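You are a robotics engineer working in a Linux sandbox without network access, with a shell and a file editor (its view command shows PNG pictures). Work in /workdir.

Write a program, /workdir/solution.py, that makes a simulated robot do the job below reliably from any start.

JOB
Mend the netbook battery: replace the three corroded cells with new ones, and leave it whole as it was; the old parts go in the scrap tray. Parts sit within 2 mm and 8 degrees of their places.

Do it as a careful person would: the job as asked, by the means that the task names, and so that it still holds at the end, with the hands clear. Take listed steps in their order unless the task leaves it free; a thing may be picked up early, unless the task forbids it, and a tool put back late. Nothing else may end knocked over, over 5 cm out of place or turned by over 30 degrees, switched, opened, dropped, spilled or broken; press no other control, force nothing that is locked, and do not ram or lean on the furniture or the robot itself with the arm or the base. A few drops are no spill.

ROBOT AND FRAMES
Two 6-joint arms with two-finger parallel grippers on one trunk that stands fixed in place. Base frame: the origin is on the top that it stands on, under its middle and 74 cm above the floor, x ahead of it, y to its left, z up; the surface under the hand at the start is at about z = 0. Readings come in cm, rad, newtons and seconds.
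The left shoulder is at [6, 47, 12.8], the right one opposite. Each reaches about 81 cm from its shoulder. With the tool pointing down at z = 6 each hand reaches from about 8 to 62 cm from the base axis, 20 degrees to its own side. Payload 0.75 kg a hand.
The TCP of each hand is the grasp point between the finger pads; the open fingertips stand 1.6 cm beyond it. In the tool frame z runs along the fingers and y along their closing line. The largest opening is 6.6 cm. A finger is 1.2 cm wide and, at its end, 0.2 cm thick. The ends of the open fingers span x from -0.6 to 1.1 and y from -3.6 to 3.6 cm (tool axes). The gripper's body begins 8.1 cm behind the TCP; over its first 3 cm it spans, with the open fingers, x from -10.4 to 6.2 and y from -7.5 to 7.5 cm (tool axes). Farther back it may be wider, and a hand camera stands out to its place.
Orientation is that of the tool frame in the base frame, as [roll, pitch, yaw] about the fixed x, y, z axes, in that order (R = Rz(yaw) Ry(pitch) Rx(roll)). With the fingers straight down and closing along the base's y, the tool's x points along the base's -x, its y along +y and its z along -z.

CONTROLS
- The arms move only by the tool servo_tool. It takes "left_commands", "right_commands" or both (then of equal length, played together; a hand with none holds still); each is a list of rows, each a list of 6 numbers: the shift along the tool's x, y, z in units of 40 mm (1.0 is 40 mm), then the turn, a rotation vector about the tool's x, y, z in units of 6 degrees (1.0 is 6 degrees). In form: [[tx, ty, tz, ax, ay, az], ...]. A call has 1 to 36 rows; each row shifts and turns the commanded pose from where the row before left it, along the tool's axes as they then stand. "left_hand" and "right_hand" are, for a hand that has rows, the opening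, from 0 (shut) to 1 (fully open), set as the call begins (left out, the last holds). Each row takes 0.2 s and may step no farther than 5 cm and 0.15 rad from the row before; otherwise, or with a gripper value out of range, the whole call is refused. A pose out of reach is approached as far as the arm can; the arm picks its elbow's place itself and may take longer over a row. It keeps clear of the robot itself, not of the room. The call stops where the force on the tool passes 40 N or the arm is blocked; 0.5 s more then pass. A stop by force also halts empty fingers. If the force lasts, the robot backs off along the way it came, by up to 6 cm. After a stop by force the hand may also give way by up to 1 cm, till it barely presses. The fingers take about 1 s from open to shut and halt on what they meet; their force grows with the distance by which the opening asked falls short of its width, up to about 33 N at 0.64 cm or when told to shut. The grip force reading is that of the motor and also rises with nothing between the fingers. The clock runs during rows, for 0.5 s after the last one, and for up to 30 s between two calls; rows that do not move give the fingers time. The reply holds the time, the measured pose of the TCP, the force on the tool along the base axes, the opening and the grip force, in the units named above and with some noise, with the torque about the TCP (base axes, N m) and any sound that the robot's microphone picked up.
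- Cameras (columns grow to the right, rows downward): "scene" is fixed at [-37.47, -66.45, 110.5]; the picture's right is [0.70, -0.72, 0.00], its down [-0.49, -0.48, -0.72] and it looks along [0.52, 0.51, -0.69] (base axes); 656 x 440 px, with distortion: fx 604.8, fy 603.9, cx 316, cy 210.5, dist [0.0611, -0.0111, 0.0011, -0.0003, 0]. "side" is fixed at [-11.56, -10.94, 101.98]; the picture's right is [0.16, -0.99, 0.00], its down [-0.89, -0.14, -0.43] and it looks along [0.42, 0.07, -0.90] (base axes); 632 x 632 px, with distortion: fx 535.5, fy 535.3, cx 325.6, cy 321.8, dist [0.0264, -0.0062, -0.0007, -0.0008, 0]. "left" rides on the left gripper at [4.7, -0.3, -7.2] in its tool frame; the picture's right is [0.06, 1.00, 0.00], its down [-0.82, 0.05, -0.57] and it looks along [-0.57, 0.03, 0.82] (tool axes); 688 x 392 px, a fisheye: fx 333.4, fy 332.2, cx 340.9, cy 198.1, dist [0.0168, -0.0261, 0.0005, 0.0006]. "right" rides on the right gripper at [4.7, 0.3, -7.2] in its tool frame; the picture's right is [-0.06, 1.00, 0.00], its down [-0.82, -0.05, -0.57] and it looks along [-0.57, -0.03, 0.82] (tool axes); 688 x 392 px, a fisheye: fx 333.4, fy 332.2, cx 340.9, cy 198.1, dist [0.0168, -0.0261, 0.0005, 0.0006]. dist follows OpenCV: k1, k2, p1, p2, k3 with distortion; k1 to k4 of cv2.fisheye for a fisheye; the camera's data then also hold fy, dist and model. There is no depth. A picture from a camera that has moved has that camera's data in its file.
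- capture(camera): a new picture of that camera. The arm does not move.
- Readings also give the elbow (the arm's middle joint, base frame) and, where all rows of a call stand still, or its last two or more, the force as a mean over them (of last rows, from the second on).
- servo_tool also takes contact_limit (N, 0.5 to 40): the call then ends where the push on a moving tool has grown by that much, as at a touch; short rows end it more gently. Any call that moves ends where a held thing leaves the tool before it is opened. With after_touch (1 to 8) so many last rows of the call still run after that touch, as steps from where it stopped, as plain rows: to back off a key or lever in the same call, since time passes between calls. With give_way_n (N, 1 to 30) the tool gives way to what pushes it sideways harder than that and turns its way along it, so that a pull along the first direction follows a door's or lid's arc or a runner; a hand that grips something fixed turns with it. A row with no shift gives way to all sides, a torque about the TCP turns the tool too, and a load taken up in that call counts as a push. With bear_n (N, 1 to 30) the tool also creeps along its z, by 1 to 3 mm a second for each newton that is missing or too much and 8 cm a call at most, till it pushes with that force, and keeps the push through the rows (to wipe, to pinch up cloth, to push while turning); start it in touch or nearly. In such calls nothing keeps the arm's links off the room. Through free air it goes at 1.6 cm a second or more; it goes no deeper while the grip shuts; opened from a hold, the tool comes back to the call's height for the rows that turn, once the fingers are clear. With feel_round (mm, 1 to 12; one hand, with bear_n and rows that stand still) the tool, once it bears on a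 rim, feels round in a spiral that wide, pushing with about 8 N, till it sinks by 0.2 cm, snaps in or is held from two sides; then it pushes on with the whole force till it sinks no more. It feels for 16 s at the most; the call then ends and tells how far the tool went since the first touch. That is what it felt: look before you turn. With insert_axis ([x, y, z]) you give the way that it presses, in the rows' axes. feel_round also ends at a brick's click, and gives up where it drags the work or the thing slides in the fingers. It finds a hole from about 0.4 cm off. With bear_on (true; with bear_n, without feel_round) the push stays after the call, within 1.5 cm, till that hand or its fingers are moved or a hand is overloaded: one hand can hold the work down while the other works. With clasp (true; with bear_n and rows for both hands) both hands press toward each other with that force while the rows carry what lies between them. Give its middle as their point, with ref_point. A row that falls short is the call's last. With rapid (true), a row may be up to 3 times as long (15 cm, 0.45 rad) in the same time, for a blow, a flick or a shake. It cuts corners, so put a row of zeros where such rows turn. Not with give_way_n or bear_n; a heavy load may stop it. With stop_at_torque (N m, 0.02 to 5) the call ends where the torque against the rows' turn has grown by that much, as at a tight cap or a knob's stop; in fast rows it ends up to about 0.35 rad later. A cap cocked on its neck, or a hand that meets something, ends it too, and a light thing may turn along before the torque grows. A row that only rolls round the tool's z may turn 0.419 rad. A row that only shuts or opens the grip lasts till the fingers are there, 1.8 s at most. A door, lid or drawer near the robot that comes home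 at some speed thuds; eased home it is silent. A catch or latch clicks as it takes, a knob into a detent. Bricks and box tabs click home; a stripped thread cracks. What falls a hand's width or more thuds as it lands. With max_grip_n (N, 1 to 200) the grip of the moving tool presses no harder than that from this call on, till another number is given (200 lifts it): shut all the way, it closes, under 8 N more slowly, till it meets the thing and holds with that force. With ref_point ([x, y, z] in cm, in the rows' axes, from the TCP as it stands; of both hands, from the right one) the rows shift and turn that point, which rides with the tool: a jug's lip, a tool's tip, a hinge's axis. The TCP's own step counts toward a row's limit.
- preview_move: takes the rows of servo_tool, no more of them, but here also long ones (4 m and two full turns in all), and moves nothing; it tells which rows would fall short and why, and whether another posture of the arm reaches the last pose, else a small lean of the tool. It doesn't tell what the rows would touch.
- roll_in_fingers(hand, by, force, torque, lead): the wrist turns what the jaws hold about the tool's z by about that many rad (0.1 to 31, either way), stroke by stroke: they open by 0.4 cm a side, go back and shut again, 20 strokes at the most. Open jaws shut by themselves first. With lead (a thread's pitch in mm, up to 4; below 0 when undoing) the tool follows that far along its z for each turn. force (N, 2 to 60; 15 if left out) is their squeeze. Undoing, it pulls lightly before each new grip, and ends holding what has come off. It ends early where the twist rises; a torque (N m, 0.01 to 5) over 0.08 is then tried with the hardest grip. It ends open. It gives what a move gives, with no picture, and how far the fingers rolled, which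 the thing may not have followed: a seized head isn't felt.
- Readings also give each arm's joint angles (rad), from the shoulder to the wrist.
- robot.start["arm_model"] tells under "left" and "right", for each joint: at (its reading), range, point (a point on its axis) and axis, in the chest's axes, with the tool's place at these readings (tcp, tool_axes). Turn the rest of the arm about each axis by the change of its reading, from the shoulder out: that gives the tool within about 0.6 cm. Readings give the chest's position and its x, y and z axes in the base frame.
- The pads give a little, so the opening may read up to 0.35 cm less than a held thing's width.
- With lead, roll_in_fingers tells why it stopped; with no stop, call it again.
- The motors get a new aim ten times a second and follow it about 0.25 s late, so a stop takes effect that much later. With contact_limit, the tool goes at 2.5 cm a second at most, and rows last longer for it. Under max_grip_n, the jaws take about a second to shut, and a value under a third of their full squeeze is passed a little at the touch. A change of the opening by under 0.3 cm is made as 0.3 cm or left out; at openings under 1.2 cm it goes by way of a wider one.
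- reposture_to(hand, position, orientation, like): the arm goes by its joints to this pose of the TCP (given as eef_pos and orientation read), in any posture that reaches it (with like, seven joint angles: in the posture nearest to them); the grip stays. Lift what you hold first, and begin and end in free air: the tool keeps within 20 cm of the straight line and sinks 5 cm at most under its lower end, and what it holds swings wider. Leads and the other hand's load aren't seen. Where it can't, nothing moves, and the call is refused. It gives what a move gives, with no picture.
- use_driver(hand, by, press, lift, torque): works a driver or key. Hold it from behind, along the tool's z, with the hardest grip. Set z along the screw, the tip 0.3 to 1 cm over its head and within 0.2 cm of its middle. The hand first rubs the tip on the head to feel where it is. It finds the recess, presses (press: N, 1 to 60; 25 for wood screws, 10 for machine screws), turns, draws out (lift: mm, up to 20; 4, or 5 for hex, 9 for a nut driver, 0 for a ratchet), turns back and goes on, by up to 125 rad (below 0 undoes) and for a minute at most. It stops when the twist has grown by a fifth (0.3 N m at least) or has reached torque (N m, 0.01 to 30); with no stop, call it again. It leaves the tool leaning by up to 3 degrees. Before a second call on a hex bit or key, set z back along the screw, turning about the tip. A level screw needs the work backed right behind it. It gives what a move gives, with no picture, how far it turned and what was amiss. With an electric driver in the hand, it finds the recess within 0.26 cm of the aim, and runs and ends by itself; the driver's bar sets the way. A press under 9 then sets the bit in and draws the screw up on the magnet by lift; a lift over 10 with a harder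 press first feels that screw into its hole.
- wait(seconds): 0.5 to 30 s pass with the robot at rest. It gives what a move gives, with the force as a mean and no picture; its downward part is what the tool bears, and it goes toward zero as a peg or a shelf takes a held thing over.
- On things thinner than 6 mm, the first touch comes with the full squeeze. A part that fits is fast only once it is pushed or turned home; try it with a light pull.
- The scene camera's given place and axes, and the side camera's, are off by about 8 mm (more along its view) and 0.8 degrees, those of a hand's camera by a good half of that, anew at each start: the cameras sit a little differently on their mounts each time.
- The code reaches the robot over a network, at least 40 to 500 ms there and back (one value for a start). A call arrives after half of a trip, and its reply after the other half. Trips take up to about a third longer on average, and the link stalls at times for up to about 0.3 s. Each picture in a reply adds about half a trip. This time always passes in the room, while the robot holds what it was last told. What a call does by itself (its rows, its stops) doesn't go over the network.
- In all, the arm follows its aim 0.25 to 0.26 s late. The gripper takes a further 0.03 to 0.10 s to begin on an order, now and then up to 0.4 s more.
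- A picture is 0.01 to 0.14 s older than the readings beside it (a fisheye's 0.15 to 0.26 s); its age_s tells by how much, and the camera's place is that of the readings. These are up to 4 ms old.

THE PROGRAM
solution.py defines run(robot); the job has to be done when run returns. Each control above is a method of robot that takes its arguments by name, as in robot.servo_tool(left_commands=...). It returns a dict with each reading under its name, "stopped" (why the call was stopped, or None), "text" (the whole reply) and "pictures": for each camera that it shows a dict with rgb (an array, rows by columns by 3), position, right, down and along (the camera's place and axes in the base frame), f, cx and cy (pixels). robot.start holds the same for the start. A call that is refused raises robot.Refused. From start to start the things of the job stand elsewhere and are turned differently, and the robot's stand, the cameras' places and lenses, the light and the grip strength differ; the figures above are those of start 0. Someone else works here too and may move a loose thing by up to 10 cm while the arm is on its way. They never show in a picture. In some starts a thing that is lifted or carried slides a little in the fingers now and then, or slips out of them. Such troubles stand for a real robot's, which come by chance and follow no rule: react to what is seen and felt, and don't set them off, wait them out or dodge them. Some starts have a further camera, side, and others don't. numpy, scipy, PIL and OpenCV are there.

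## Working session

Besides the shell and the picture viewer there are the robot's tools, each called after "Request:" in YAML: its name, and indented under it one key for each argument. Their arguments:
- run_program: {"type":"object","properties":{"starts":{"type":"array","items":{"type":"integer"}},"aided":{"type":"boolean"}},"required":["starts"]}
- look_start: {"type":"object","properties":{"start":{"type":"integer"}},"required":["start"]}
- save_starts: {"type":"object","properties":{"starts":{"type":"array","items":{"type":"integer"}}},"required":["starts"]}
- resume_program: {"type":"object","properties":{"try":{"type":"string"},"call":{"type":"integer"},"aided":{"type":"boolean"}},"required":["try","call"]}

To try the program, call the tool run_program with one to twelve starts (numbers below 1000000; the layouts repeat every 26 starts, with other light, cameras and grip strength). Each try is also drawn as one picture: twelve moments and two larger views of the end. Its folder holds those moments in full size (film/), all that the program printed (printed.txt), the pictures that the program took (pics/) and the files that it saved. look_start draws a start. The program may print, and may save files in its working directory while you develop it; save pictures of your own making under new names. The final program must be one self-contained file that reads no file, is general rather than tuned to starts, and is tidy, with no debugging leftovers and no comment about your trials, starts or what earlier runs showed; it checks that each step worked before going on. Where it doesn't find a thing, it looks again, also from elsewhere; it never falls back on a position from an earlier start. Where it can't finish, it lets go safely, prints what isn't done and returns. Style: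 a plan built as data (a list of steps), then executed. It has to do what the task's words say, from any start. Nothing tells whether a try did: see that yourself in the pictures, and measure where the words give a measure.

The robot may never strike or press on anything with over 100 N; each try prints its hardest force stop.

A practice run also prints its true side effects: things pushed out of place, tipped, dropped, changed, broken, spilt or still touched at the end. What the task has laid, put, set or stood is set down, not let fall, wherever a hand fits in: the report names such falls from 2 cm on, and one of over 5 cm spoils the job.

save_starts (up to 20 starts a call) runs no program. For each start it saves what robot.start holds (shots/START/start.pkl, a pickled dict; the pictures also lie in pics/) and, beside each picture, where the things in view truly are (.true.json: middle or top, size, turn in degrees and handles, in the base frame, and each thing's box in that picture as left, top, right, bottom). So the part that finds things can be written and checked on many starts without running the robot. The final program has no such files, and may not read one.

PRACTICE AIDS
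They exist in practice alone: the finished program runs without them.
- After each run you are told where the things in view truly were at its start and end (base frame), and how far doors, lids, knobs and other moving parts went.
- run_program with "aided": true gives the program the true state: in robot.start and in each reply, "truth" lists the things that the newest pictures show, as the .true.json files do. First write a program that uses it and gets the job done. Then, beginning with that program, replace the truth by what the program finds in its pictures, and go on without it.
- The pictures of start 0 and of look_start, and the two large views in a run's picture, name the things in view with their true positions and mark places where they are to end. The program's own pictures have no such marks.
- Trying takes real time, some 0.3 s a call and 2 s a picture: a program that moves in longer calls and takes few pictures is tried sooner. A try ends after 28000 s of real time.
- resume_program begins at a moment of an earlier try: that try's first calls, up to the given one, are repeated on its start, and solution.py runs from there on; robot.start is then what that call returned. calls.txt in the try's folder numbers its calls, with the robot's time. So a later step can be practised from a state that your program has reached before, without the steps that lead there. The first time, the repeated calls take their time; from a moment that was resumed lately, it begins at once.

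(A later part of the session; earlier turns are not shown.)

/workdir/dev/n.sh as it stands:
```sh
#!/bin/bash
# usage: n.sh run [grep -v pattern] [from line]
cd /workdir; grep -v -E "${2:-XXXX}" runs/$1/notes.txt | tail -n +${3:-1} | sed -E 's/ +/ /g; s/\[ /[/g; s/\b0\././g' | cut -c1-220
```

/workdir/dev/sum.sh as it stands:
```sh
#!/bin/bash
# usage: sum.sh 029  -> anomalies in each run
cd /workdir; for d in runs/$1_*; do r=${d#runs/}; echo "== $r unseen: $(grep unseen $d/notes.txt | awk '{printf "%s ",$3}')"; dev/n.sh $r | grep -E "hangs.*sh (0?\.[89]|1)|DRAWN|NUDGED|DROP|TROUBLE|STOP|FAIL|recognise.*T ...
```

Request:
run_program:
  starts: [285,286,287,288,289,290,291,292,293,294,295,296]

```text
start 285: the program ran to its end; ended at 483 s after 347 calls; force stops 0; side effects: none; picture: runs/073_start285/film.png
truly, at the start (base frame, cm): green cell middle [14.2, 33.2, 0.9], turned 59.0 degrees; green cell middle [39.2, 19.0, 0.9], turned -114.0 degrees; green cell middle [39.4, 31.7, 0.9], turned 1.0 degrees; battery lid middle [30.6, 18.0, 2.2], turned -90.0 degrees; scrap tray top [35.4, -11.0, 0.4], turned -130.0 degrees; cell rest middle [32.6, 41.5, 0.7], turned -90.0 degrees; battery case middle [30.6, 18.0, 1.4], turned -90.0 degrees; battery leaflet middle [56.4, 21.1, 13.3], turned -87.0 degrees; scrap tray middle [35.4, -11.0, 1.2], turned -130.0 degrees
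truly, at the end (base frame, cm): green cell middle [30.7, 25.0, 1.1], turned -89.0 degrees; green cell middle [30.7, 11.2, 1.1], turned -90.0 degrees; green cell middle [30.8, 18.1, 1.2], turned -90.0 degrees; battery lid middle [30.7, 18.1, 2.2], turned -90.0 degrees; corroded cell middle [38.0, -13.5, 1.3], turned -129.0 degrees; corroded cell middle [39.9, -14.2, 1.3], turned -130.0 degrees; corroded cell middle [33.2, -9.3, 1.3], turned -119.0 degrees; scrap tray top [35.5, -11.1, 0.4], turned -130.0 degrees; cell rest middle [32.6, 41.5, 0.7], turned -90.0 degrees; battery case middle [30.7, 18.1, 1.4], turned -90.0 degrees; scrap tray middle [35.5, -11.1, 1.2], turned -130.0 degrees; battery leaflet middle [56.4, 21.1, 13.3], turned -87.0 degrees
The battery is mended.

start 286: the program ran to its end; ended at 629 s after 377 calls; force stops 0; side effects: none; picture: runs/073_start286/film.png
truly, at the start (base frame, cm): green cell middle [36.2, 26.8, 0.9], turned 53.0 degrees; green cell middle [17.1, 20.0, 0.9], turned -59.0 degrees; green cell middle [17.7, 31.1, 0.9], turned -153.0 degrees; battery lid middle [25.6, 18.0, 2.2], turned -90.0 degrees; scrap tray top [25.5, -5.8, 0.4], turned -118.0 degrees; cell rest middle [27.6, 41.5, 0.7], turned -90.0 degrees; battery case middle [25.6, 18.0, 1.4], turned -90.0 degrees; battery leaflet middle [56.0, 8.8, 13.3], turned -94.0 degrees
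truly, at the end (base frame, cm): green cell middle [25.7, 17.8, 1.2], turned -90.0 degrees; green cell middle [25.8, 10.9, 1.2], turned -90.0 degrees; green cell middle [25.8, 24.7, 1.2], turned -90.0 degrees; battery lid middle [25.8, 17.8, 2.3], turned -90.0 degrees; corroded cell middle [25.0, -5.7, 1.3], turned -119.0 degrees; corroded cell middle [28.3, -7.0, 1.3], turned -118.0 degrees; corroded cell middle [22.4, -4.1, 1.3], turned 62.0 degrees; scrap tray top [25.5, -5.8, 0.4], turned -118.0 degrees; cell rest middle [27.6, 41.5, 0.7], turned -90.0 degrees; battery case middle [25.7, 17.8, 1.4], turned -90.0 degrees; scrap tray middle [25.5, -5.8, 1.2], turned -118.0 degrees; battery leaflet middle [56.0, 8.8, 13.3], turned -94.0 degrees
put corroded cell 1 in the scrap tray: the corroded cell slipped out of the
put corroded cell 1 in the scrap tray: the corroded cell slipped out of the
lay new cell 1 in, red end to plus: the new cell slipped out of the fingers
The battery is mended.

start 287: the program ran to its end; ended at 621 s after 361 calls; force stops 0; side effects: none; picture: runs/073_start287/film.png
truly, at the start (base frame, cm): green cell middle [25.7, 35.4, 0.9], turned -139.0 degrees; green cell middle [27.4, 20.0, 0.9], turned 59.0 degrees; green cell middle [11.5, 28.5, 0.9], turned 61.0 degrees; battery lid middle [20.6, 18.0, 2.2], turned -90.0 degrees; scrap tray top [23.5, -10.0, 0.4], turned -59.0 degrees; cell rest middle [25.4, 43.0, 0.7], turned -82.0 degrees; battery leaflet middle [49.1, 15.0, 13.3], turned -95.0 degrees; battery case middle [20.6, 18.0, 1.4], turned -90.0 degrees; scrap tray middle [23.5, -10.0, 1.2], turned -59.0 degrees
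truly, at the end (base frame, cm): green cell middle [20.7, 25.0, 1.2], turned -89.0 degrees; green cell middle [20.8, 11.2, 1.2], turned -89.0 degrees; green cell middle [20.7, 18.1, 1.2], turned -89.0 degrees; battery lid middle [20.7, 18.1, 2.2], turned -89.0 degrees; corroded cell middle [23.0, -9.5, 1.3], turned 121.0 degrees; corroded cell middle [26.4, -8.6, 1.3], turned -59.0 degrees; corroded cell middle [21.2, -11.8, 1.3], turned -59.0 degrees; scrap tray top [23.6, -9.9, 0.4], turned -59.0 degrees; cell rest middle [25.4, 43.0, 0.7], turned -82.0 degrees; battery case middle [20.7, 18.1, 1.4], turned -89.0 degrees; battery leaflet middle [49.1, 15.0, 13.3], turned -95.0 degrees; scrap tray middle [23.6, -9.9, 1.2], turned -59.0 degrees
The battery is mended.

start 288: the program ran to its end; ended at 753 s after 361 calls; force stops 0; side effects: none; picture: runs/073_start288/film.png
truly, at the start (base frame, cm): green cell middle [37.5, 20.9, 0.9], turned -126.0 degrees; green cell middle [18.3, 18.5, 0.9], turned -30.0 degrees; green cell middle [22.1, 26.7, 0.9], turned 52.0 degrees; battery lid middle [30.6, 18.0, 2.2], turned -90.0 degrees; scrap tray top [21.7, -6.1, 0.4], turned -67.0 degrees; cell rest middle [32.6, 41.5, 0.7], turned -90.0 degrees; battery case middle [30.6, 18.0, 1.4], turned -90.0 degrees
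truly, at the end (base frame, cm): green cell middle [30.6, 10.7, 1.2], turned -89.0 degrees; green cell middle [30.6, 24.5, 1.2], turned -89.0 degrees; green cell middle [30.6, 17.5, 1.2], turned -89.0 degrees; battery lid middle [30.6, 17.6, 2.2], turned -89.0 degrees; corroded cell middle [22.3, -6.1, 1.3], turned -66.0 degrees; corroded cell middle [24.9, -4.4, 1.3], turned -67.0 degrees; corroded cell middle [19.3, -7.4, 1.3], turned -67.0 degrees; scrap tray top [21.8, -6.2, 0.4], turned -67.0 degrees; cell rest middle [32.6, 41.5, 0.7], turned -90.0 degrees; battery case middle [30.6, 17.6, 1.4], turned -89.0 degrees; scrap tray middle [21.8, -6.2, 1.2], turned -67.0 degrees; battery leaflet middle [53.7, 9.4, 13.3], turned -95.0 degrees
The battery is mended.

start 289: the program ran to its end; ended at 485 s after 355 calls; force stops 1, the hardest at 40 N; side effects: none; picture: runs/073_start289/film.png
truly, at the start (base frame, cm): green cell middle [46.9, 29.2, 0.9], turned -38.0 degrees; green cell middle [41.7, 18.3, 0.9], turned 72.0 degrees; green cell middle [45.9, 39.7, 0.9], turned -109.0 degrees; battery lid middle [35.6, 23.0, 2.2], turned -90.0 degrees; scrap tray top [28.4, -4.4, 0.4], turned -110.0 degrees; cell rest middle [37.6, 46.5, 0.7], turned -90.0 degrees; battery case middle [35.6, 23.0, 1.4], turned -90.0 degrees; battery leaflet middle [63.6, 22.0, 13.3], turned -83.0 degrees
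truly, at the end (base frame, cm): green cell middle [35.6, 22.7, 1.2], turned -89.0 degrees; green cell middle [35.7, 15.8, 1.2], turned -90.0 degrees; green cell middle [35.6, 29.6, 1.2], turned -89.0 degrees; battery lid middle [35.7, 22.7, 2.2], turned -89.0 degrees; corroded cell middle [29.0, -4.6, 1.3], turned -109.0 degrees; corroded cell middle [31.7, -5.7, 1.3], turned -110.0 degrees; corroded cell middle [25.8, -3.5, 1.3], turned 70.0 degrees; scrap tray top [28.4, -4.4, 0.4], turned -110.0 degrees; battery case middle [35.7, 22.7, 1.4], turned -89.0 degrees; cell rest middle [37.6, 46.5, 0.7], turned -90.0 degrees; scrap tray middle [28.4, -4.4, 1.2], turned -110.0 degrees; battery leaflet middle [63.6, 22.0, 13.3], turned -83.0 degrees
The battery is mended.

start 290: the program ran to its end; ended at 600 s after 355 calls; force stops 0; side effects: none; picture: runs/073_start290/film.png
truly, at the start (base frame, cm): green cell middle [45.8, 49.3, 0.9], turned -174.0 degrees; green cell middle [40.0, 17.9, 0.9], turned -104.0 degrees; green cell middle [23.1, 29.2, 0.9], turned -69.0 degrees; battery lid middle [30.6, 18.0, 2.2], turned -90.0 degrees; scrap tray top [29.9, -6.2, 0.4], turned -67.0 degrees; cell rest middle [32.6, 41.5, 0.7], turned -90.0 degrees; battery case middle [30.6, 18.0, 1.4], turned -90.0 degrees; battery leaflet middle [57.9, 13.1, 13.3], turned -94.0 degrees
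truly, at the end (base frame, cm): green cell middle [30.5, 24.7, 1.2], turned -89.0 degrees; green cell middle [30.9, 10.8, 1.2], turned -89.0 degrees; green cell middle [30.7, 17.8, 1.2], turned -89.0 degrees; battery lid middle [30.7, 17.8, 2.2], turned -89.0 degrees; corroded cell middle [31.1, -5.9, 1.3], turned -59.0 degrees; corroded cell middle [33.9, -3.6, 1.3], turned -56.0 degrees; corroded cell middle [27.2, -7.1, 1.3], turned -79.0 degrees; scrap tray top [30.4, -6.1, 0.4], turned -69.0 degrees; battery case middle [30.7, 17.8, 1.4], turned -89.0 degrees; cell rest middle [32.6, 41.5, 0.7], turned -90.0 degrees; scrap tray middle [30.4, -6.1, 1.2], turned -69.0 degrees; battery leaflet middle [57.9, 13.1, 13.3], turned -94.0 degrees
The battery is mended.

start 291: the program ran to its end; ended at 634 s after 392 calls; force stops 0; side effects: none; picture: runs/073_start291/film.png
truly, at the start (base frame, cm): green cell middle [37.9, 22.6, 0.9], turned -83.0 degrees; green cell middle [24.4, 5.8, 0.9], turned 118.0 degrees; green cell middle [10.1, 23.6, 0.9], turned 30.0 degrees; battery lid middle [30.6, 18.0, 2.2], turned -90.0 degrees; scrap tray top [29.7, -7.5, 0.4], turned -59.0 degrees; cell rest middle [32.6, 41.5, 0.7], turned -90.0 degrees; battery case middle [30.6, 18.0, 1.4], turned -90.0 degrees
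truly, at the end (base frame, cm): green cell middle [31.0, 17.7, 1.2], turned -89.0 degrees; green cell middle [31.1, 10.8, 1.2], turned -89.0 degrees; green cell middle [30.9, 24.6, 1.2], turned -89.0 degrees; battery lid middle [31.0, 17.7, 2.2], turned -89.0 degrees; corroded cell middle [30.9, -6.8, 1.3], turned -58.0 degrees; corroded cell middle [34.3, -5.1, 1.3], turned -61.0 degrees; corroded cell middle [26.9, -9.6, 1.3], turned -60.0 degrees; scrap tray top [29.7, -7.6, 0.4], turned -59.0 degrees; cell rest middle [32.6, 41.5, 0.7], turned -90.0 degrees; battery case middle [31.0, 17.7, 1.4], turned -89.0 degrees; scrap tray middle [29.7, -7.6, 1.2], turned -59.0 degrees; battery leaflet middle [59.8, 8.8, 13.3], turned -89.0 degrees
put the lid on: the lid slipped out of the fingers
The battery is mended.

start 292: the program ran to its end; ended at 562 s after 336 calls; force stops 0; side effects: none; picture: runs/073_start292/film.png
truly, at the start (base frame, cm): green cell middle [38.3, 28.7, 0.9], turned 94.0 degrees; green cell middle [19.1, 25.5, 0.9], turned -96.0 degrees; green cell middle [9.6, 32.4, 0.9], turned -112.0 degrees; battery lid middle [30.6, 18.0, 2.2], turned -90.0 degrees; scrap tray top [19.0, 3.5, 0.4], turned -96.0 degrees; scrap tray middle [19.0, 3.5, 1.2], turned -96.0 degrees; battery case middle [30.6, 18.0, 1.4], turned -90.0 degrees; battery leaflet middle [53.1, 6.0, 13.3], turned -85.0 degrees; cell rest middle [32.6, 41.5, 0.7], turned -90.0 degrees
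truly, at the end (base frame, cm): green cell middle [30.8, 17.6, 1.2], turned -89.0 degrees; green cell middle [31.0, 10.7, 1.2], turned -89.0 degrees; green cell middle [30.8, 24.6, 1.2], turned -89.0 degrees; battery lid middle [30.9, 17.7, 2.2], turned -89.0 degrees; corroded cell middle [19.6, 3.3, 1.3], turned 85.0 degrees; corroded cell middle [15.6, 3.8, 1.3], turned -96.0 degrees; corroded cell middle [22.6, 3.1, 1.3], turned 84.0 degrees; scrap tray top [19.0, 3.5, 0.4], turned -96.0 degrees; battery case middle [30.9, 17.7, 1.4], turned -89.0 degrees; cell rest middle [32.6, 41.5, 0.7], turned -90.0 degrees; scrap tray middle [19.0, 3.5, 1.2], turned -96.0 degrees; battery leaflet middle [53.1, 6.0, 13.3], turned -85.0 degrees
The battery is mended.

start 293: the program ran to its end; ended at 590 s after 374 calls; force stops 0; side effects: none; picture: runs/073_start293/film.png
truly, at the start (base frame, cm): green cell middle [12.5, 25.7, 0.9], turned 161.0 degrees; green cell middle [20.4, 14.0, 0.9], turned -10.0 degrees; green cell middle [38.7, 4.5, 0.9], turned -95.0 degrees; battery lid middle [30.6, 18.0, 2.2], turned -90.0 degrees; scrap tray top [24.7, -6.5, 0.4], turned -108.0 degrees; battery case middle [30.6, 18.0, 1.4], turned -90.0 degrees; cell rest middle [32.6, 41.5, 0.7], turned -90.0 degrees; battery leaflet middle [56.2, 24.0, 13.3], turned -91.0 degrees
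truly, at the end (base frame, cm): green cell middle [30.3, 24.8, 1.2], turned -89.0 degrees; green cell middle [30.5, 11.0, 1.2], turned -89.0 degrees; green cell middle [30.4, 17.9, 1.2], turned -89.0 degrees; battery lid middle [30.4, 17.9, 2.2], turned -89.0 degrees; corroded cell middle [24.7, -6.8, 1.3], turned -108.0 degrees; corroded cell middle [27.9, -6.4, 1.3], turned 72.0 degrees; corroded cell middle [21.4, -5.7, 1.3], turned -108.0 degrees; scrap tray top [24.7, -6.5, 0.4], turned -108.0 degrees; battery case middle [30.4, 17.9, 1.4], turned -89.0 degrees; cell rest middle [32.6, 41.5, 0.7], turned -90.0 degrees; battery leaflet middle [56.2, 24.0, 13.3], turned -91.0 degrees; scrap tray middle [24.7, -6.5, 1.2], turned -108.0 degrees
put corroded cell 2 in the scrap tray: the corroded cell slipped out of the
The battery is mended.

start 294: the program ran to its end; ended at 552 s after 397 calls; force stops 0; side effects: none; picture: runs/073_start294/film.png
truly, at the start (base frame, cm): green cell middle [40.1, 11.7, 0.9], turned -14.0 degrees; green cell middle [41.1, 49.7, 0.9], turned -47.0 degrees; green cell middle [38.5, 35.3, 0.9], turned -62.0 degrees; battery lid middle [30.6, 23.0, 2.2], turned -90.0 degrees; scrap tray top [38.8, -5.0, 0.4], turned -74.0 degrees; cell rest middle [30.2, 49.3, 0.7], turned -87.0 degrees; battery case middle [30.6, 23.0, 1.4], turned -90.0 degrees; battery leaflet middle [61.2, 26.7, 13.3], turned -92.0 degrees
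truly, at the end (base frame, cm): green cell middle [30.7, 15.5, 1.1], turned -89.0 degrees; green cell middle [30.5, 29.3, 1.2], turned -89.0 degrees; green cell middle [30.6, 22.4, 1.2], turned -89.0 degrees; battery lid middle [30.6, 22.4, 2.2], turned -89.0 degrees; corroded cell middle [40.5, -3.9, 1.3], turned -93.0 degrees; corroded cell middle [42.4, -3.5, 1.3], turned 88.0 degrees; corroded cell middle [36.4, -4.7, 1.3], turned -83.0 degrees; scrap tray top [38.4, -5.0, 0.4], turned -74.0 degrees; battery case middle [30.6, 22.4, 1.4], turned -89.0 degrees; cell rest middle [30.2, 49.3, 0.7], turned -87.0 degrees; battery leaflet middle [61.2, 26.7, 13.3], turned -92.0 degrees; scrap tray middle [38.4, -5.0, 1.2], turned -74.0 degrees
put corroded cell 1 in the scrap tray: the corroded cell slipped out of the
The battery is mended.

start 295: the program ran to its end; ended at 506 s after 347 calls; force stops 0; side effects: none; picture: runs/073_start295/film.png
truly, at the start (base frame, cm): green cell middle [37.9, 21.8, 0.9], turned 91.0 degrees; green cell middle [34.0, 53.6, 0.9], turned -45.0 degrees; green cell middle [21.2, 45.8, 0.9], turned -92.0 degrees; battery lid middle [30.6, 18.0, 2.2], turned -90.0 degrees; scrap tray top [31.3, -7.5, 0.4], turned -73.0 degrees; cell rest middle [32.6, 41.5, 0.7], turned -90.0 degrees; battery case middle [30.6, 18.0, 1.4], turned -90.0 degrees
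truly, at the end (base frame, cm): green cell middle [31.3, 10.7, 1.2], turned -90.0 degrees; green cell middle [31.4, 24.5, 1.1], turned -90.0 degrees; green cell middle [31.4, 17.7, 1.2], turned -90.0 degrees; battery lid middle [31.4, 17.7, 2.2], turned -90.0 degrees; corroded cell middle [32.4, -7.3, 1.3], turned -73.0 degrees; corroded cell middle [28.0, -8.8, 1.3], turned -74.0 degrees; corroded cell middle [36.5, -6.1, 1.3], turned -73.0 degrees; scrap tray top [31.4, -7.5, 0.4], turned -73.0 degrees; cell rest middle [32.6, 41.5, 0.7], turned -90.0 degrees; battery case middle [31.4, 17.7, 1.4], turned -90.0 degrees; scrap tray middle [31.4, -7.5, 1.2], turned -73.0 degrees; battery leaflet middle [58.2, 9.2, 13.3], turned -95.0 degrees
The battery is mended.

start 296: the program ran to its end; ended at 457 s after 334 calls; force stops 0; side effects: none; picture: runs/073_start296/film.png
truly, at the start (base frame, cm): green cell middle [49.5, 22.7, 0.9], turned -99.0 degrees; green cell middle [46.9, 33.1, 0.9], turned 164.0 degrees; green cell middle [42.6, 49.9, 0.9], turned -22.0 degrees; battery lid middle [35.6, 18.0, 2.2], turned -90.0 degrees; scrap tray top [41.3, -8.9, 0.4], turned -96.0 degrees; battery case middle [35.6, 18.0, 1.4], turned -90.0 degrees; cell rest middle [37.6, 41.5, 0.7], turned -90.0 degrees; scrap tray middle [41.3, -8.9, 1.2], turned -96.0 degrees; battery leaflet middle [65.0, 15.8, 13.3], turned -96.0 degrees
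truly, at the end (base frame, cm): green cell middle [35.6, 10.6, 1.2], turned -88.0 degrees; green cell middle [35.4, 17.5, 1.2], turned -88.0 degrees; green cell middle [35.1, 24.4, 1.2], turned -88.0 degrees; battery lid middle [35.3, 17.6, 2.2], turned -88.0 degrees; corroded cell middle [41.9, -8.6, 1.3], turned -96.0 degrees; corroded cell middle [45.7, -8.9, 1.3], turned -97.0 degrees; corroded cell middle [38.5, -8.9, 1.3], turned -95.0 degrees; scrap tray top [41.3, -9.0, 0.4], turned -96.0 degrees; cell rest middle [37.6, 41.5, 0.7], turned -90.0 degrees; battery case middle [35.3, 17.6, 1.4], turned -88.0 degrees; scrap tray middle [41.3, -9.0, 1.2], turned -96.0 degrees; battery leaflet middle [65.0, 15.8, 13.3], turned -96.0 degrees
The battery is mended.
```

```bash
cd /workdir; dev/sum.sh 073 | cut -c1-130
```

```text
== 073_start285 unseen: 0.01 -0.06 0.06 0.05 
== 073_start286 unseen: 0.00 0.00 -0.11 -0.21 -0.29 -0.30 
[99] STOP left stopped in row 7 (left hand): the held thing left the tool; the commanded pose is now the measured one []
[99] TROUBLE the corroded cell slipped out of the fingers ['scrap:1677', 'take:1388', '_spy_lift:1955', 'lift:1367', 'rise:1183', 
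[105] recognise corroded cell True (26.19 11.72 1.89 y-89.0 p-6.3)
[115] STOP left stopped in row 3 (left hand): the held thing left the tool; the commanded pose is now the measured one []
[115] TROUBLE the corroded cell slipped out of the fingers ['scrap:1677', 'take:1388', '_spy_lift:1955', 'lift:1367', 'rise:1183',
[121] recognise corroded cell True (26.33 11.80 .91 y-88.5)
[210] STOP left stopped in row 6 (left hand): the held thing left the tool; the commanded pose is now the measured one []
[210] TROUBLE the new cell slipped out of the fingers ['fit_cell:1739', 'take:1388', '_spy_lift:1955', 'lift:1367', 'rise:1183', '
[214] recognise new cell True (16.71 20.25 .83 y-56.8)
== 073_start287 unseen: -0.05 -0.12 -0.17 -0.16 
== 073_start288 unseen: -0.05 -0.10 -0.06 -0.07 
[296] lower False (30.42 17.72 2.15 y-88.8) [.04 .26 .66 .63]
== 073_start289 unseen: -0.10 -0.08 -0.18 -0.17 
[56] STOP left stopped in row 2 (right hand): the force on the tool passed its limit at 40 N (the readings are from after the stop
== 073_start290 unseen: -0.03 -0.10 -0.11 -0.09 
== 073_start291 unseen: -0.06 -0.09 -0.02 -0.02 
[319] STOP left stopped in row 8 (left hand): the held thing left the tool; the commanded pose is now the measured one []
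[319] TROUBLE the lid slipped out of the fingers ['put_lid_on:1769', 'seat:1447', 'watch:1282', 'travel:1170', 'go:1135', 'check_h
[323] recognise lid True (24.96 14.40 -.02 y-89.0)
[355] lower False (30.95 18.32 .87 y-88.9) [.19 .28 .33 .25]
== 073_start292 unseen: -0.11 -0.04 -0.15 -0.05 
== 073_start293 unseen: -0.04 -0.05 -0.05 -0.10 -0.15 
[39] recognise new cell True (39.40 4.54 .87 y-95.3)
[140] STOP left stopped in row 6 (left hand): the held thing left the tool; the commanded pose is now the measured one []
[140] TROUBLE the corroded cell slipped out of the fingers ['scrap:1677', 'take:1388', '_spy_lift:1955', 'lift:1367', 'rise:1183',
[146] recognise corroded cell True (31.21 18.17 .94 y-89.4)
== 073_start294 unseen: 0.00 -0.02 0.01 -0.02 0.01 
[102] STOP left stopped in row 5 (left hand): the held thing left the tool; the commanded pose is now the measured one []
[102] TROUBLE the corroded cell slipped out of the fingers ['scrap:1677', 'take:1388', '_spy_lift:1955', 'lift:1367', 'rise:1183',
[108] recognise corroded cell True (30.26 15.59 .95 y-90.0)
[321] lower False (30.09 21.95 2.16 y-89.5) [.23 .26 .56 .08]
== 073_start295 unseen: -0.09 -0.12 0.20 0.22 
[208] refit new cell FAIL (21.31 45.38 .88 y-93.2) sh .00 iv 1.00 n 2
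[210] recognise new cell True (18.61 39.81 .88 y-108.5)
== 073_start296 unseen: -0.11 -0.11 -0.10 -0.10 
```

Request:
run_program:
  starts: [297,298,299,300,301,302,303,304,305,306,307,308]

```text
start 297: the program ran to its end; ended at 519 s after 363 calls; force stops 0; side effects: none; picture: runs/074_start297/film.png
truly, at the start (base frame, cm): green cell middle [46.9, 15.6, 0.9], turned -61.0 degrees; green cell middle [22.9, 22.3, 0.9], turned 57.0 degrees; green cell middle [58.6, 43.3, 0.9], turned -10.0 degrees; battery lid middle [35.6, 18.0, 2.2], turned -90.0 degrees; scrap tray top [31.8, -7.3, 0.4], turned -114.0 degrees; scrap tray middle [31.8, -7.3, 1.2], turned -114.0 degrees; cell rest middle [37.6, 41.5, 0.7], turned -90.0 degrees; battery case middle [35.6, 18.0, 1.4], turned -90.0 degrees; battery leaflet middle [64.3, 12.0, 13.3], turned -98.0 degrees
truly, at the end (base frame, cm): green cell middle [35.1, 11.2, 1.2], turned -90.0 degrees; green cell middle [35.1, 18.1, 1.2], turned -90.0 degrees; green cell middle [35.1, 25.0, 1.2], turned -90.0 degrees; battery lid middle [35.1, 18.1, 2.2], turned -90.0 degrees; corroded cell middle [31.3, -7.2, 1.3], turned -114.0 degrees; corroded cell middle [34.2, -8.4, 1.3], turned -114.0 degrees; corroded cell middle [28.2, -5.9, 1.3], turned -114.0 degrees; scrap tray top [31.8, -7.3, 0.4], turned -114.0 degrees; battery case middle [35.1, 18.1, 1.4], turned -90.0 degrees; cell rest middle [37.6, 41.5, 0.7], turned -90.0 degrees; scrap tray middle [31.8, -7.3, 1.2], turned -114.0 degrees; battery leaflet middle [64.3, 12.0, 13.3], turned -98.0 degrees
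The battery is mended.

start 298: the program ran to its end; ended at 490 s after 364 calls; force stops 0; side effects: none; picture: runs/074_start298/film.png
truly, at the start (base frame, cm): green cell middle [44.4, 34.6, 0.9], turned -117.0 degrees; green cell middle [43.5, 15.3, 0.9], turned 133.0 degrees; green cell middle [39.5, 49.8, 0.9], turned -175.0 degrees; battery lid middle [30.6, 18.0, 2.2], turned -90.0 degrees; scrap tray top [32.2, -8.3, 0.4], turned -115.0 degrees; cell rest middle [32.6, 41.5, 0.7], turned -90.0 degrees; battery case middle [30.6, 18.0, 1.4], turned -90.0 degrees; scrap tray middle [32.2, -8.3, 1.2], turned -115.0 degrees
truly, at the end (base frame, cm): green cell middle [31.4, 17.5, 1.2], turned -89.0 degrees; green cell middle [31.7, 10.7, 1.2], turned -89.0 degrees; green cell middle [31.3, 24.4, 1.2], turned -89.0 degrees; battery lid middle [31.5, 17.5, 2.2], turned -89.0 degrees; corroded cell middle [32.2, -8.3, 1.3], turned -114.0 degrees; corroded cell middle [36.2, -10.2, 1.3], turned -115.0 degrees; corroded cell middle [29.1, -6.8, 1.3], turned -115.0 degrees; scrap tray top [32.2, -8.3, 0.4], turned -115.0 degrees; cell rest middle [32.6, 41.5, 0.7], turned -90.0 degrees; battery case middle [31.5, 17.5, 1.4], turned -89.0 degrees; scrap tray middle [32.2, -8.3, 1.2], turned -115.0 degrees; battery leaflet middle [60.0, 11.1, 13.3], turned -95.0 degrees
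The battery is mended.

start 299: the program ran to its end; ended at 537 s after 360 calls; force stops 0; side effects: none; picture: runs/074_start299/film.png
truly, at the start (base frame, cm): green cell middle [22.1, 45.5, 0.9], turned 42.0 degrees; green cell middle [21.8, 29.6, 0.9], turned -31.0 degrees; green cell middle [50.0, 34.1, 0.9], turned -162.0 degrees; battery lid middle [30.6, 18.0, 2.2], turned -90.0 degrees; scrap tray top [21.9, -6.6, 0.4], turned -101.0 degrees; cell rest middle [32.6, 41.5, 0.7], turned -90.0 degrees; battery case middle [30.6, 18.0, 1.4], turned -90.0 degrees
truly, at the end (base frame, cm): green cell middle [31.2, 24.5, 1.2], turned -89.0 degrees; green cell middle [31.3, 10.7, 1.2], turned -89.0 degrees; green cell middle [31.3, 17.5, 1.2], turned -89.0 degrees; battery lid middle [31.3, 17.5, 2.2], turned -89.0 degrees; corroded cell middle [21.6, -6.7, 1.3], turned -101.0 degrees; corroded cell middle [24.8, -7.2, 1.3], turned -101.0 degrees; corroded cell middle [19.0, -6.2, 1.3], turned -101.0 degrees; scrap tray top [21.9, -6.6, 0.4], turned -101.0 degrees; battery case middle [31.3, 17.5, 1.4], turned -89.0 degrees; cell rest middle [32.6, 41.5, 0.7], turned -90.0 degrees; scrap tray middle [21.9, -6.6, 1.2], turned -101.0 degrees; battery leaflet middle [56.0, 6.8, 13.3], turned -104.0 degrees
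The battery is mended.

start 300: the program ran to its end; ended at 651 s after 357 calls; force stops 0; side effects: none; picture: runs/074_start300/film.png
truly, at the start (base frame, cm): green cell middle [23.7, 37.1, 0.9], turned -159.0 degrees; green cell middle [46.3, 10.9, 0.9], turned 86.0 degrees; green cell middle [42.5, 25.0, 0.9], turned 42.0 degrees; battery lid middle [35.6, 18.0, 2.2], turned -90.0 degrees; scrap tray top [42.4, -9.4, 0.4], turned -76.0 degrees; cell rest middle [37.6, 41.5, 0.7], turned -90.0 degrees; battery case middle [35.6, 18.0, 1.4], turned -90.0 degrees; battery leaflet middle [66.3, 20.8, 13.3], turned -90.0 degrees; scrap tray middle [42.4, -9.4, 1.2], turned -76.0 degrees
truly, at the end (base frame, cm): green cell middle [35.4, 24.5, 1.2], turned -88.0 degrees; green cell middle [36.0, 10.7, 1.2], turned -88.0 degrees; green cell middle [35.7, 17.6, 1.2], turned -88.0 degrees; battery lid middle [35.7, 17.6, 2.2], turned -88.0 degrees; corroded cell middle [42.4, -7.3, 1.3], turned 16.0 degrees; corroded cell middle [42.8, -9.5, 1.3], turned -163.0 degrees; corroded cell middle [43.8, -12.9, 1.3], turned -163.0 degrees; scrap tray top [42.7, -9.1, 0.4], turned -73.0 degrees; cell rest middle [37.6, 41.5, 0.7], turned -90.0 degrees; battery case middle [35.7, 17.6, 1.4], turned -88.0 degrees; scrap tray middle [42.7, -9.1, 1.2], turned -73.0 degrees; battery leaflet middle [66.3, 20.8, 13.3], turned -90.0 degrees
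put corroded cell 1 in the scrap tray: the corroded cell slipped out of the
The battery is mended.

start 301: the program ran to its end; ended at 483 s after 337 calls; force stops 0; side effects: none; picture: runs/074_start301/film.png
truly, at the start (base frame, cm): green cell middle [18.5, 8.5, 0.9], turned -12.0 degrees; green cell middle [26.7, 33.0, 0.9], turned -10.0 degrees; green cell middle [18.5, 32.3, 0.9], turned -161.0 degrees; battery lid middle [30.6, 18.0, 2.2], turned -90.0 degrees; scrap tray top [19.2, -1.9, 0.4], turned -84.0 degrees; cell rest middle [31.6, 41.3, 0.7], turned -112.0 degrees; battery leaflet middle [56.2, 27.8, 13.3], turned -95.0 degrees; battery case middle [30.6, 18.0, 1.4], turned -90.0 degrees
truly, at the end (base frame, cm): green cell middle [30.7, 10.6, 1.1], turned -89.0 degrees; green cell middle [30.6, 17.5, 1.2], turned -89.0 degrees; green cell middle [30.5, 24.4, 1.2], turned -89.0 degrees; battery lid middle [30.6, 17.5, 2.2], turned -89.0 degrees; corroded cell middle [19.9, -1.6, 1.3], turned 96.0 degrees; corroded cell middle [22.6, -1.6, 1.3], turned -85.0 degrees; corroded cell middle [16.2, -2.0, 1.3], turned 95.0 degrees; scrap tray top [19.2, -1.9, 0.4], turned -84.0 degrees; cell rest middle [31.6, 41.3, 0.7], turned -112.0 degrees; battery case middle [30.6, 17.5, 1.4], turned -89.0 degrees; battery leaflet middle [56.2, 27.8, 13.3], turned -95.0 degrees; scrap tray middle [19.2, -1.9, 1.2], turned -84.0 degrees
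The battery is mended.

start 302: the program ran to its end; ended at 634 s after 336 calls; force stops 0; side effects: none; picture: runs/074_start302/film.png
truly, at the start (base frame, cm): green cell middle [33.4, 24.2, 0.9], turned 54.0 degrees; green cell middle [4.5, 27.1, 0.9], turned -2.0 degrees; green cell middle [40.5, 44.1, 0.9], turned -45.0 degrees; battery lid middle [25.6, 18.0, 2.2], turned -90.0 degrees; scrap tray top [28.0, -10.9, 0.4], turned -116.0 degrees; cell rest middle [27.6, 41.5, 0.7], turned -90.0 degrees; scrap tray middle [28.0, -10.9, 1.2], turned -116.0 degrees; battery case middle [25.6, 18.0, 1.4], turned -90.0 degrees; battery leaflet middle [56.5, 18.0, 13.3], turned -90.0 degrees
truly, at the end (base frame, cm): green cell middle [25.7, 11.1, 1.2], turned -89.0 degrees; green cell middle [25.7, 18.0, 1.2], turned -89.0 degrees; green cell middle [25.5, 24.9, 1.2], turned -89.0 degrees; battery lid middle [25.7, 18.0, 2.2], turned -89.0 degrees; corroded cell middle [32.1, -13.0, 1.3], turned -115.0 degrees; corroded cell middle [27.9, -11.0, 1.3], turned -116.0 degrees; corroded cell middle [24.9, -9.6, 1.3], turned -116.0 degrees; scrap tray top [28.0, -11.0, 0.4], turned -116.0 degrees; cell rest middle [27.6, 41.5, 0.7], turned -90.0 degrees; battery case middle [25.7, 18.0, 1.4], turned -89.0 degrees; scrap tray middle [28.0, -11.0, 1.2], turned -116.0 degrees; battery leaflet middle [56.5, 18.0, 13.3], turned -90.0 degrees
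The battery is mended.

start 303: the program ran to its end; ended at 540 s after 344 calls; force stops 0; side effects: none; picture: runs/074_start303/film.png
truly, at the start (base frame, cm): green cell middle [46.4, 22.9, 0.9], turned -168.0 degrees; green cell middle [19.9, 31.9, 0.9], turned 137.0 degrees; green cell middle [44.7, 35.2, 0.9], turned -39.0 degrees; battery lid middle [35.6, 28.0, 2.2], turned -90.0 degrees; scrap tray top [34.7, 0.5, 0.4], turned -76.0 degrees; battery case middle [35.6, 28.0, 1.4], turned -90.0 degrees; cell rest middle [37.6, 51.5, 0.7], turned -90.0 degrees; scrap tray middle [34.7, 0.5, 1.2], turned -76.0 degrees; battery leaflet middle [63.9, 15.2, 13.3], turned -88.0 degrees
truly, at the end (base frame, cm): green cell middle [35.5, 20.7, 1.2], turned -90.0 degrees; green cell middle [35.5, 34.5, 1.1], turned -91.0 degrees; green cell middle [35.6, 27.6, 1.2], turned -90.0 degrees; battery lid middle [35.5, 27.7, 2.2], turned -90.0 degrees; corroded cell middle [34.8, 0.3, 1.3], turned -76.0 degrees; corroded cell middle [37.5, 1.0, 1.3], turned -76.0 degrees; corroded cell middle [31.4, -0.5, 1.3], turned -76.0 degrees; scrap tray top [34.7, 0.4, 0.4], turned -76.0 degrees; battery case middle [35.5, 27.7, 1.4], turned -90.0 degrees; cell rest middle [37.6, 51.5, 0.7], turned -90.0 degrees; scrap tray middle [34.7, 0.4, 1.2], turned -76.0 degrees; battery leaflet middle [63.9, 15.2, 13.3], turned -88.0 degrees
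The battery is mended.

start 304: the program ran to its end; ended at 570 s after 349 calls; force stops 0; side effects: none; picture: runs/074_start304/film.png
truly, at the start (base frame, cm): green cell middle [6.7, 31.2, 0.9], turned 105.0 degrees; green cell middle [38.4, 44.6, 0.9], turned -111.0 degrees; green cell middle [13.0, 22.8, 0.9], turned 131.0 degrees; battery lid middle [25.6, 23.0, 2.2], turned -90.0 degrees; scrap tray top [29.6, -0.5, 0.4], turned -106.0 degrees; scrap tray middle [29.6, -0.5, 1.2], turned -106.0 degrees; cell rest middle [27.6, 46.5, 0.7], turned -90.0 degrees; battery case middle [25.6, 23.0, 1.4], turned -90.0 degrees; battery leaflet middle [55.4, 30.6, 13.3], turned -95.0 degrees
truly, at the end (base frame, cm): green cell middle [27.3, 22.8, 1.2], turned -88.0 degrees; green cell middle [27.2, 29.7, 1.2], turned -88.0 degrees; green cell middle [27.6, 15.9, 1.2], turned -88.0 degrees; battery lid middle [27.3, 22.8, 2.2], turned -88.0 degrees; corroded cell middle [29.8, -0.6, 1.3], turned -105.0 degrees; corroded cell middle [32.6, -1.4, 1.3], turned -107.0 degrees; corroded cell middle [26.8, 0.6, 1.3], turned 75.0 degrees; scrap tray top [29.6, -0.5, 0.4], turned -106.0 degrees; battery case middle [27.3, 22.8, 1.4], turned -88.0 degrees; cell rest middle [27.6, 46.5, 0.7], turned -90.0 degrees; battery leaflet middle [55.4, 30.6, 13.3], turned -95.0 degrees; scrap tray middle [29.6, -0.5, 1.2], turned -106.0 degrees
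The battery is mended.

start 305: the program ran to its end; ended at 604 s after 364 calls; force stops 0; side effects: none; picture: runs/074_start305/film.png
truly, at the start (base frame, cm): green cell middle [37.3, 42.1, 0.9], turned -106.0 degrees; green cell middle [11.5, 34.3, 0.9], turned -135.0 degrees; green cell middle [34.9, 22.1, 0.9], turned 14.0 degrees; battery lid middle [25.6, 28.0, 2.2], turned -90.0 degrees; scrap tray top [21.4, 2.7, 0.4], turned -59.0 degrees; scrap tray middle [21.4, 2.7, 1.2], turned -59.0 degrees; battery leaflet middle [52.9, 38.2, 13.3], turned -94.0 degrees; cell rest middle [27.6, 51.5, 0.7], turned -90.0 degrees; battery case middle [25.6, 28.0, 1.4], turned -90.0 degrees
truly, at the end (base frame, cm): green cell middle [25.1, 34.6, 1.1], turned -89.0 degrees; green cell middle [25.1, 27.7, 1.2], turned -89.0 degrees; green cell middle [25.3, 20.8, 1.2], turned -89.0 degrees; battery lid middle [25.1, 27.7, 2.2], turned -89.0 degrees; corroded cell middle [21.3, 2.8, 1.3], turned 122.0 degrees; corroded cell middle [24.2, 4.3, 1.3], turned 121.0 degrees; corroded cell middle [18.5, 1.0, 1.3], turned 121.0 degrees; scrap tray top [21.6, 2.8, 0.4], turned -58.0 degrees; battery case middle [25.1, 27.7, 1.4], turned -89.0 degrees; battery leaflet middle [52.9, 38.2, 13.3], turned -94.0 degrees; cell rest middle [27.6, 51.5, 0.7], turned -90.0 degrees; scrap tray middle [21.6, 2.8, 1.2], turned -58.0 degrees
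put corroded cell 2 in the scrap tray: the corroded cell slipped out of the
The battery is mended.

start 306: the program ran to its end; ended at 516 s after 380 calls; force stops 0; side effects: none; picture: runs/074_start306/film.png
truly, at the start (base frame, cm): green cell middle [43.4, 28.4, 0.9], turned 112.0 degrees; green cell middle [23.8, 32.4, 0.9], turned 176.0 degrees; green cell middle [22.6, 17.0, 0.9], turned 109.0 degrees; battery lid middle [35.6, 18.0, 2.2], turned -90.0 degrees; scrap tray top [40.3, -10.3, 0.4], turned -129.0 degrees; cell rest middle [37.6, 41.5, 0.7], turned -90.0 degrees; battery case middle [35.6, 18.0, 1.4], turned -90.0 degrees; battery leaflet middle [65.7, 20.6, 13.3], turned -90.0 degrees; scrap tray middle [40.3, -10.3, 1.2], turned -129.0 degrees
truly, at the end (base frame, cm): green cell middle [35.2, 17.8, 1.2], turned -90.0 degrees; green cell middle [35.2, 24.7, 1.2], turned -90.0 degrees; green cell middle [35.3, 11.0, 1.2], turned -90.0 degrees; battery lid middle [35.2, 17.8, 2.2], turned -90.0 degrees; corroded cell middle [41.0, -11.1, 1.3], turned -134.0 degrees; corroded cell middle [43.3, -12.9, 1.3], turned -128.0 degrees; corroded cell middle [38.0, -8.7, 1.3], turned -129.0 degrees; scrap tray top [40.3, -10.3, 0.4], turned -129.0 degrees; battery case middle [35.2, 17.8, 1.4], turned -90.0 degrees; cell rest middle [37.6, 41.5, 0.7], turned -90.0 degrees; scrap tray middle [40.3, -10.3, 1.2], turned -129.0 degrees; battery leaflet middle [65.7, 20.6, 13.3], turned -90.0 degrees
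lay new cell 3 in, red end to plus: the new cell slipped out of the fingers
The battery is mended.

start 307: the program ran to its end; ended at 463 s after 338 calls; force stops 0; side effects: none; picture: runs/074_start307/film.png
truly, at the start (base frame, cm): green cell middle [10.7, 31.2, 0.9], turned 0.0 degrees; green cell middle [12.9, 20.6, 0.9], turned -161.0 degrees; green cell middle [37.7, 26.2, 0.9], turned 78.0 degrees; battery lid middle [30.6, 18.0, 2.2], turned -90.0 degrees; scrap tray top [33.9, -11.3, 0.4], turned -96.0 degrees; cell rest middle [32.6, 41.5, 0.7], turned -90.0 degrees; battery case middle [30.6, 18.0, 1.4], turned -90.0 degrees; battery leaflet middle [57.0, 14.4, 13.3], turned -92.0 degrees; scrap tray middle [33.9, -11.3, 1.2], turned -96.0 degrees
truly, at the end (base frame, cm): green cell middle [30.1, 24.4, 1.2], turned -88.0 degrees; green cell middle [30.3, 17.5, 1.2], turned -88.0 degrees; green cell middle [30.6, 10.6, 1.1], turned -88.0 degrees; battery lid middle [30.4, 17.5, 2.2], turned -88.0 degrees; corroded cell middle [38.1, -12.0, 1.3], turned -95.0 degrees; corroded cell middle [34.1, -10.5, 1.3], turned -96.0 degrees; corroded cell middle [30.5, -11.3, 1.3], turned -97.0 degrees; scrap tray top [34.0, -11.4, 0.4], turned -96.0 degrees; cell rest middle [32.6, 41.5, 0.7], turned -90.0 degrees; battery case middle [30.4, 17.5, 1.4], turned -88.0 degrees; scrap tray middle [34.0, -11.4, 1.2], turned -96.0 degrees; battery leaflet middle [57.0, 14.4, 13.3], turned -92.0 degrees
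The battery is mended.

start 308: the program ran to its end; ended at 496 s after 358 calls; force stops 0; side effects: none; picture: runs/074_start308/film.png
truly, at the start (base frame, cm): green cell middle [45.6, 36.5, 0.9], turned -81.0 degrees; green cell middle [20.6, 41.4, 0.9], turned -119.0 degrees; green cell middle [39.6, 12.2, 0.9], turned -90.0 degrees; battery lid middle [30.6, 18.0, 2.2], turned -90.0 degrees; scrap tray top [24.6, -7.5, 0.4], turned -114.0 degrees; cell rest middle [32.6, 41.5, 0.7], turned -90.0 degrees; battery case middle [30.6, 18.0, 1.4], turned -90.0 degrees
truly, at the end (base frame, cm): green cell middle [31.3, 16.8, 1.2], turned -88.0 degrees; green cell middle [31.1, 23.7, 1.2], turned -88.0 degrees; green cell middle [31.5, 10.0, 1.2], turned -88.0 degrees; battery lid middle [31.4, 16.9, 2.2], turned -88.0 degrees; corroded cell middle [25.1, -7.9, 1.3], turned -114.0 degrees; corroded cell middle [28.3, -9.2, 1.3], turned -114.0 degrees; corroded cell middle [22.1, -6.5, 1.3], turned -115.0 degrees; scrap tray top [25.3, -7.8, 0.4], turned -114.0 degrees; cell rest middle [32.6, 41.5, 0.7], turned -90.0 degrees; battery case middle [31.4, 16.9, 1.4], turned -88.0 degrees; scrap tray middle [25.3, -7.8, 1.2], turned -114.0 degrees; battery leaflet middle [58.0, 9.4, 13.3], turned -81.0 degrees
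The battery is mended.
```

```bash
cd /workdir; dev/sum.sh 074 | cut -c1-120
```

```text
== 074_start297 unseen: -0.09 -0.18 -0.16 -0.16 
== 074_start298 unseen: 0.02 -0.03 -0.05 -0.02 
[294] lower False (31.21 18.01 2.17 y-89.1) [.09 .18 .55 1.98]
== 074_start299 unseen: 0.01 0.04 -0.17 -0.16 
== 074_start300 unseen: 0.00 -0.07 -0.14 -0.22 -0.21 
[100] STOP left stopped in row 7 (left hand): the held thing left the tool; the commanded pose is now the measured one [
[100] TROUBLE the corroded cell slipped out of the fingers ['scrap:1677', 'take:1388', '_spy_lift:1955', 'lift:1367', 'r
[106] recognise corroded cell True (34.97 10.00 1.83 y-89.5 p-1.3)
== 074_start301 unseen: -0.03 -0.05 -0.07 -0.07 
== 074_start302 unseen: -0.02 -0.19 -0.20 -0.24 
== 074_start303 unseen: -0.04 -0.12 -0.20 -0.17 
== 074_start304 unseen: 0.02 -0.04 -0.03 0.01 
[298] refit lid FAIL (33.04 22.98 -.01 y-88.7) sh .00 iv .83 n 35
[300] recognise lid True (30.56 27.43 -.05 y-88.3)
== 074_start305 unseen: -0.09 -0.09 -0.12 -0.21 -0.19 
[125] STOP left stopped in row 15 (left hand): the held thing left the tool; the commanded pose is now the measured one 
[125] TROUBLE the corroded cell slipped out of the fingers ['scrap:1680', 'travel:1170', 'go:1135', 'check_hold:1112']
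[131] recognise corroded cell True (26.27 15.23 1.60 y-167.4)
== 074_start306 unseen: 0.02 0.00 -0.06 -0.12 
[25] recognise new cell True (43.45 29.01 .88 y112.0)
[151] recognise scrap tray True (40.71 -9.64 .01 y51.6)
[265] STOP left stopped in row 10 (left hand): the held thing left the tool; the commanded pose is now the measured one 
[265] TROUBLE the new cell slipped out of the fingers ['fit_cell:1740', 'seat:1447', 'watch:1282', 'travel:1170', 'go:11
[269] recognise new cell True (26.95 28.92 .85 y-137.6)
== 074_start307 unseen: 0.05 0.12 0.10 0.12 
== 074_start308 unseen: -0.01 -0.05 -0.15 -0.19 
```

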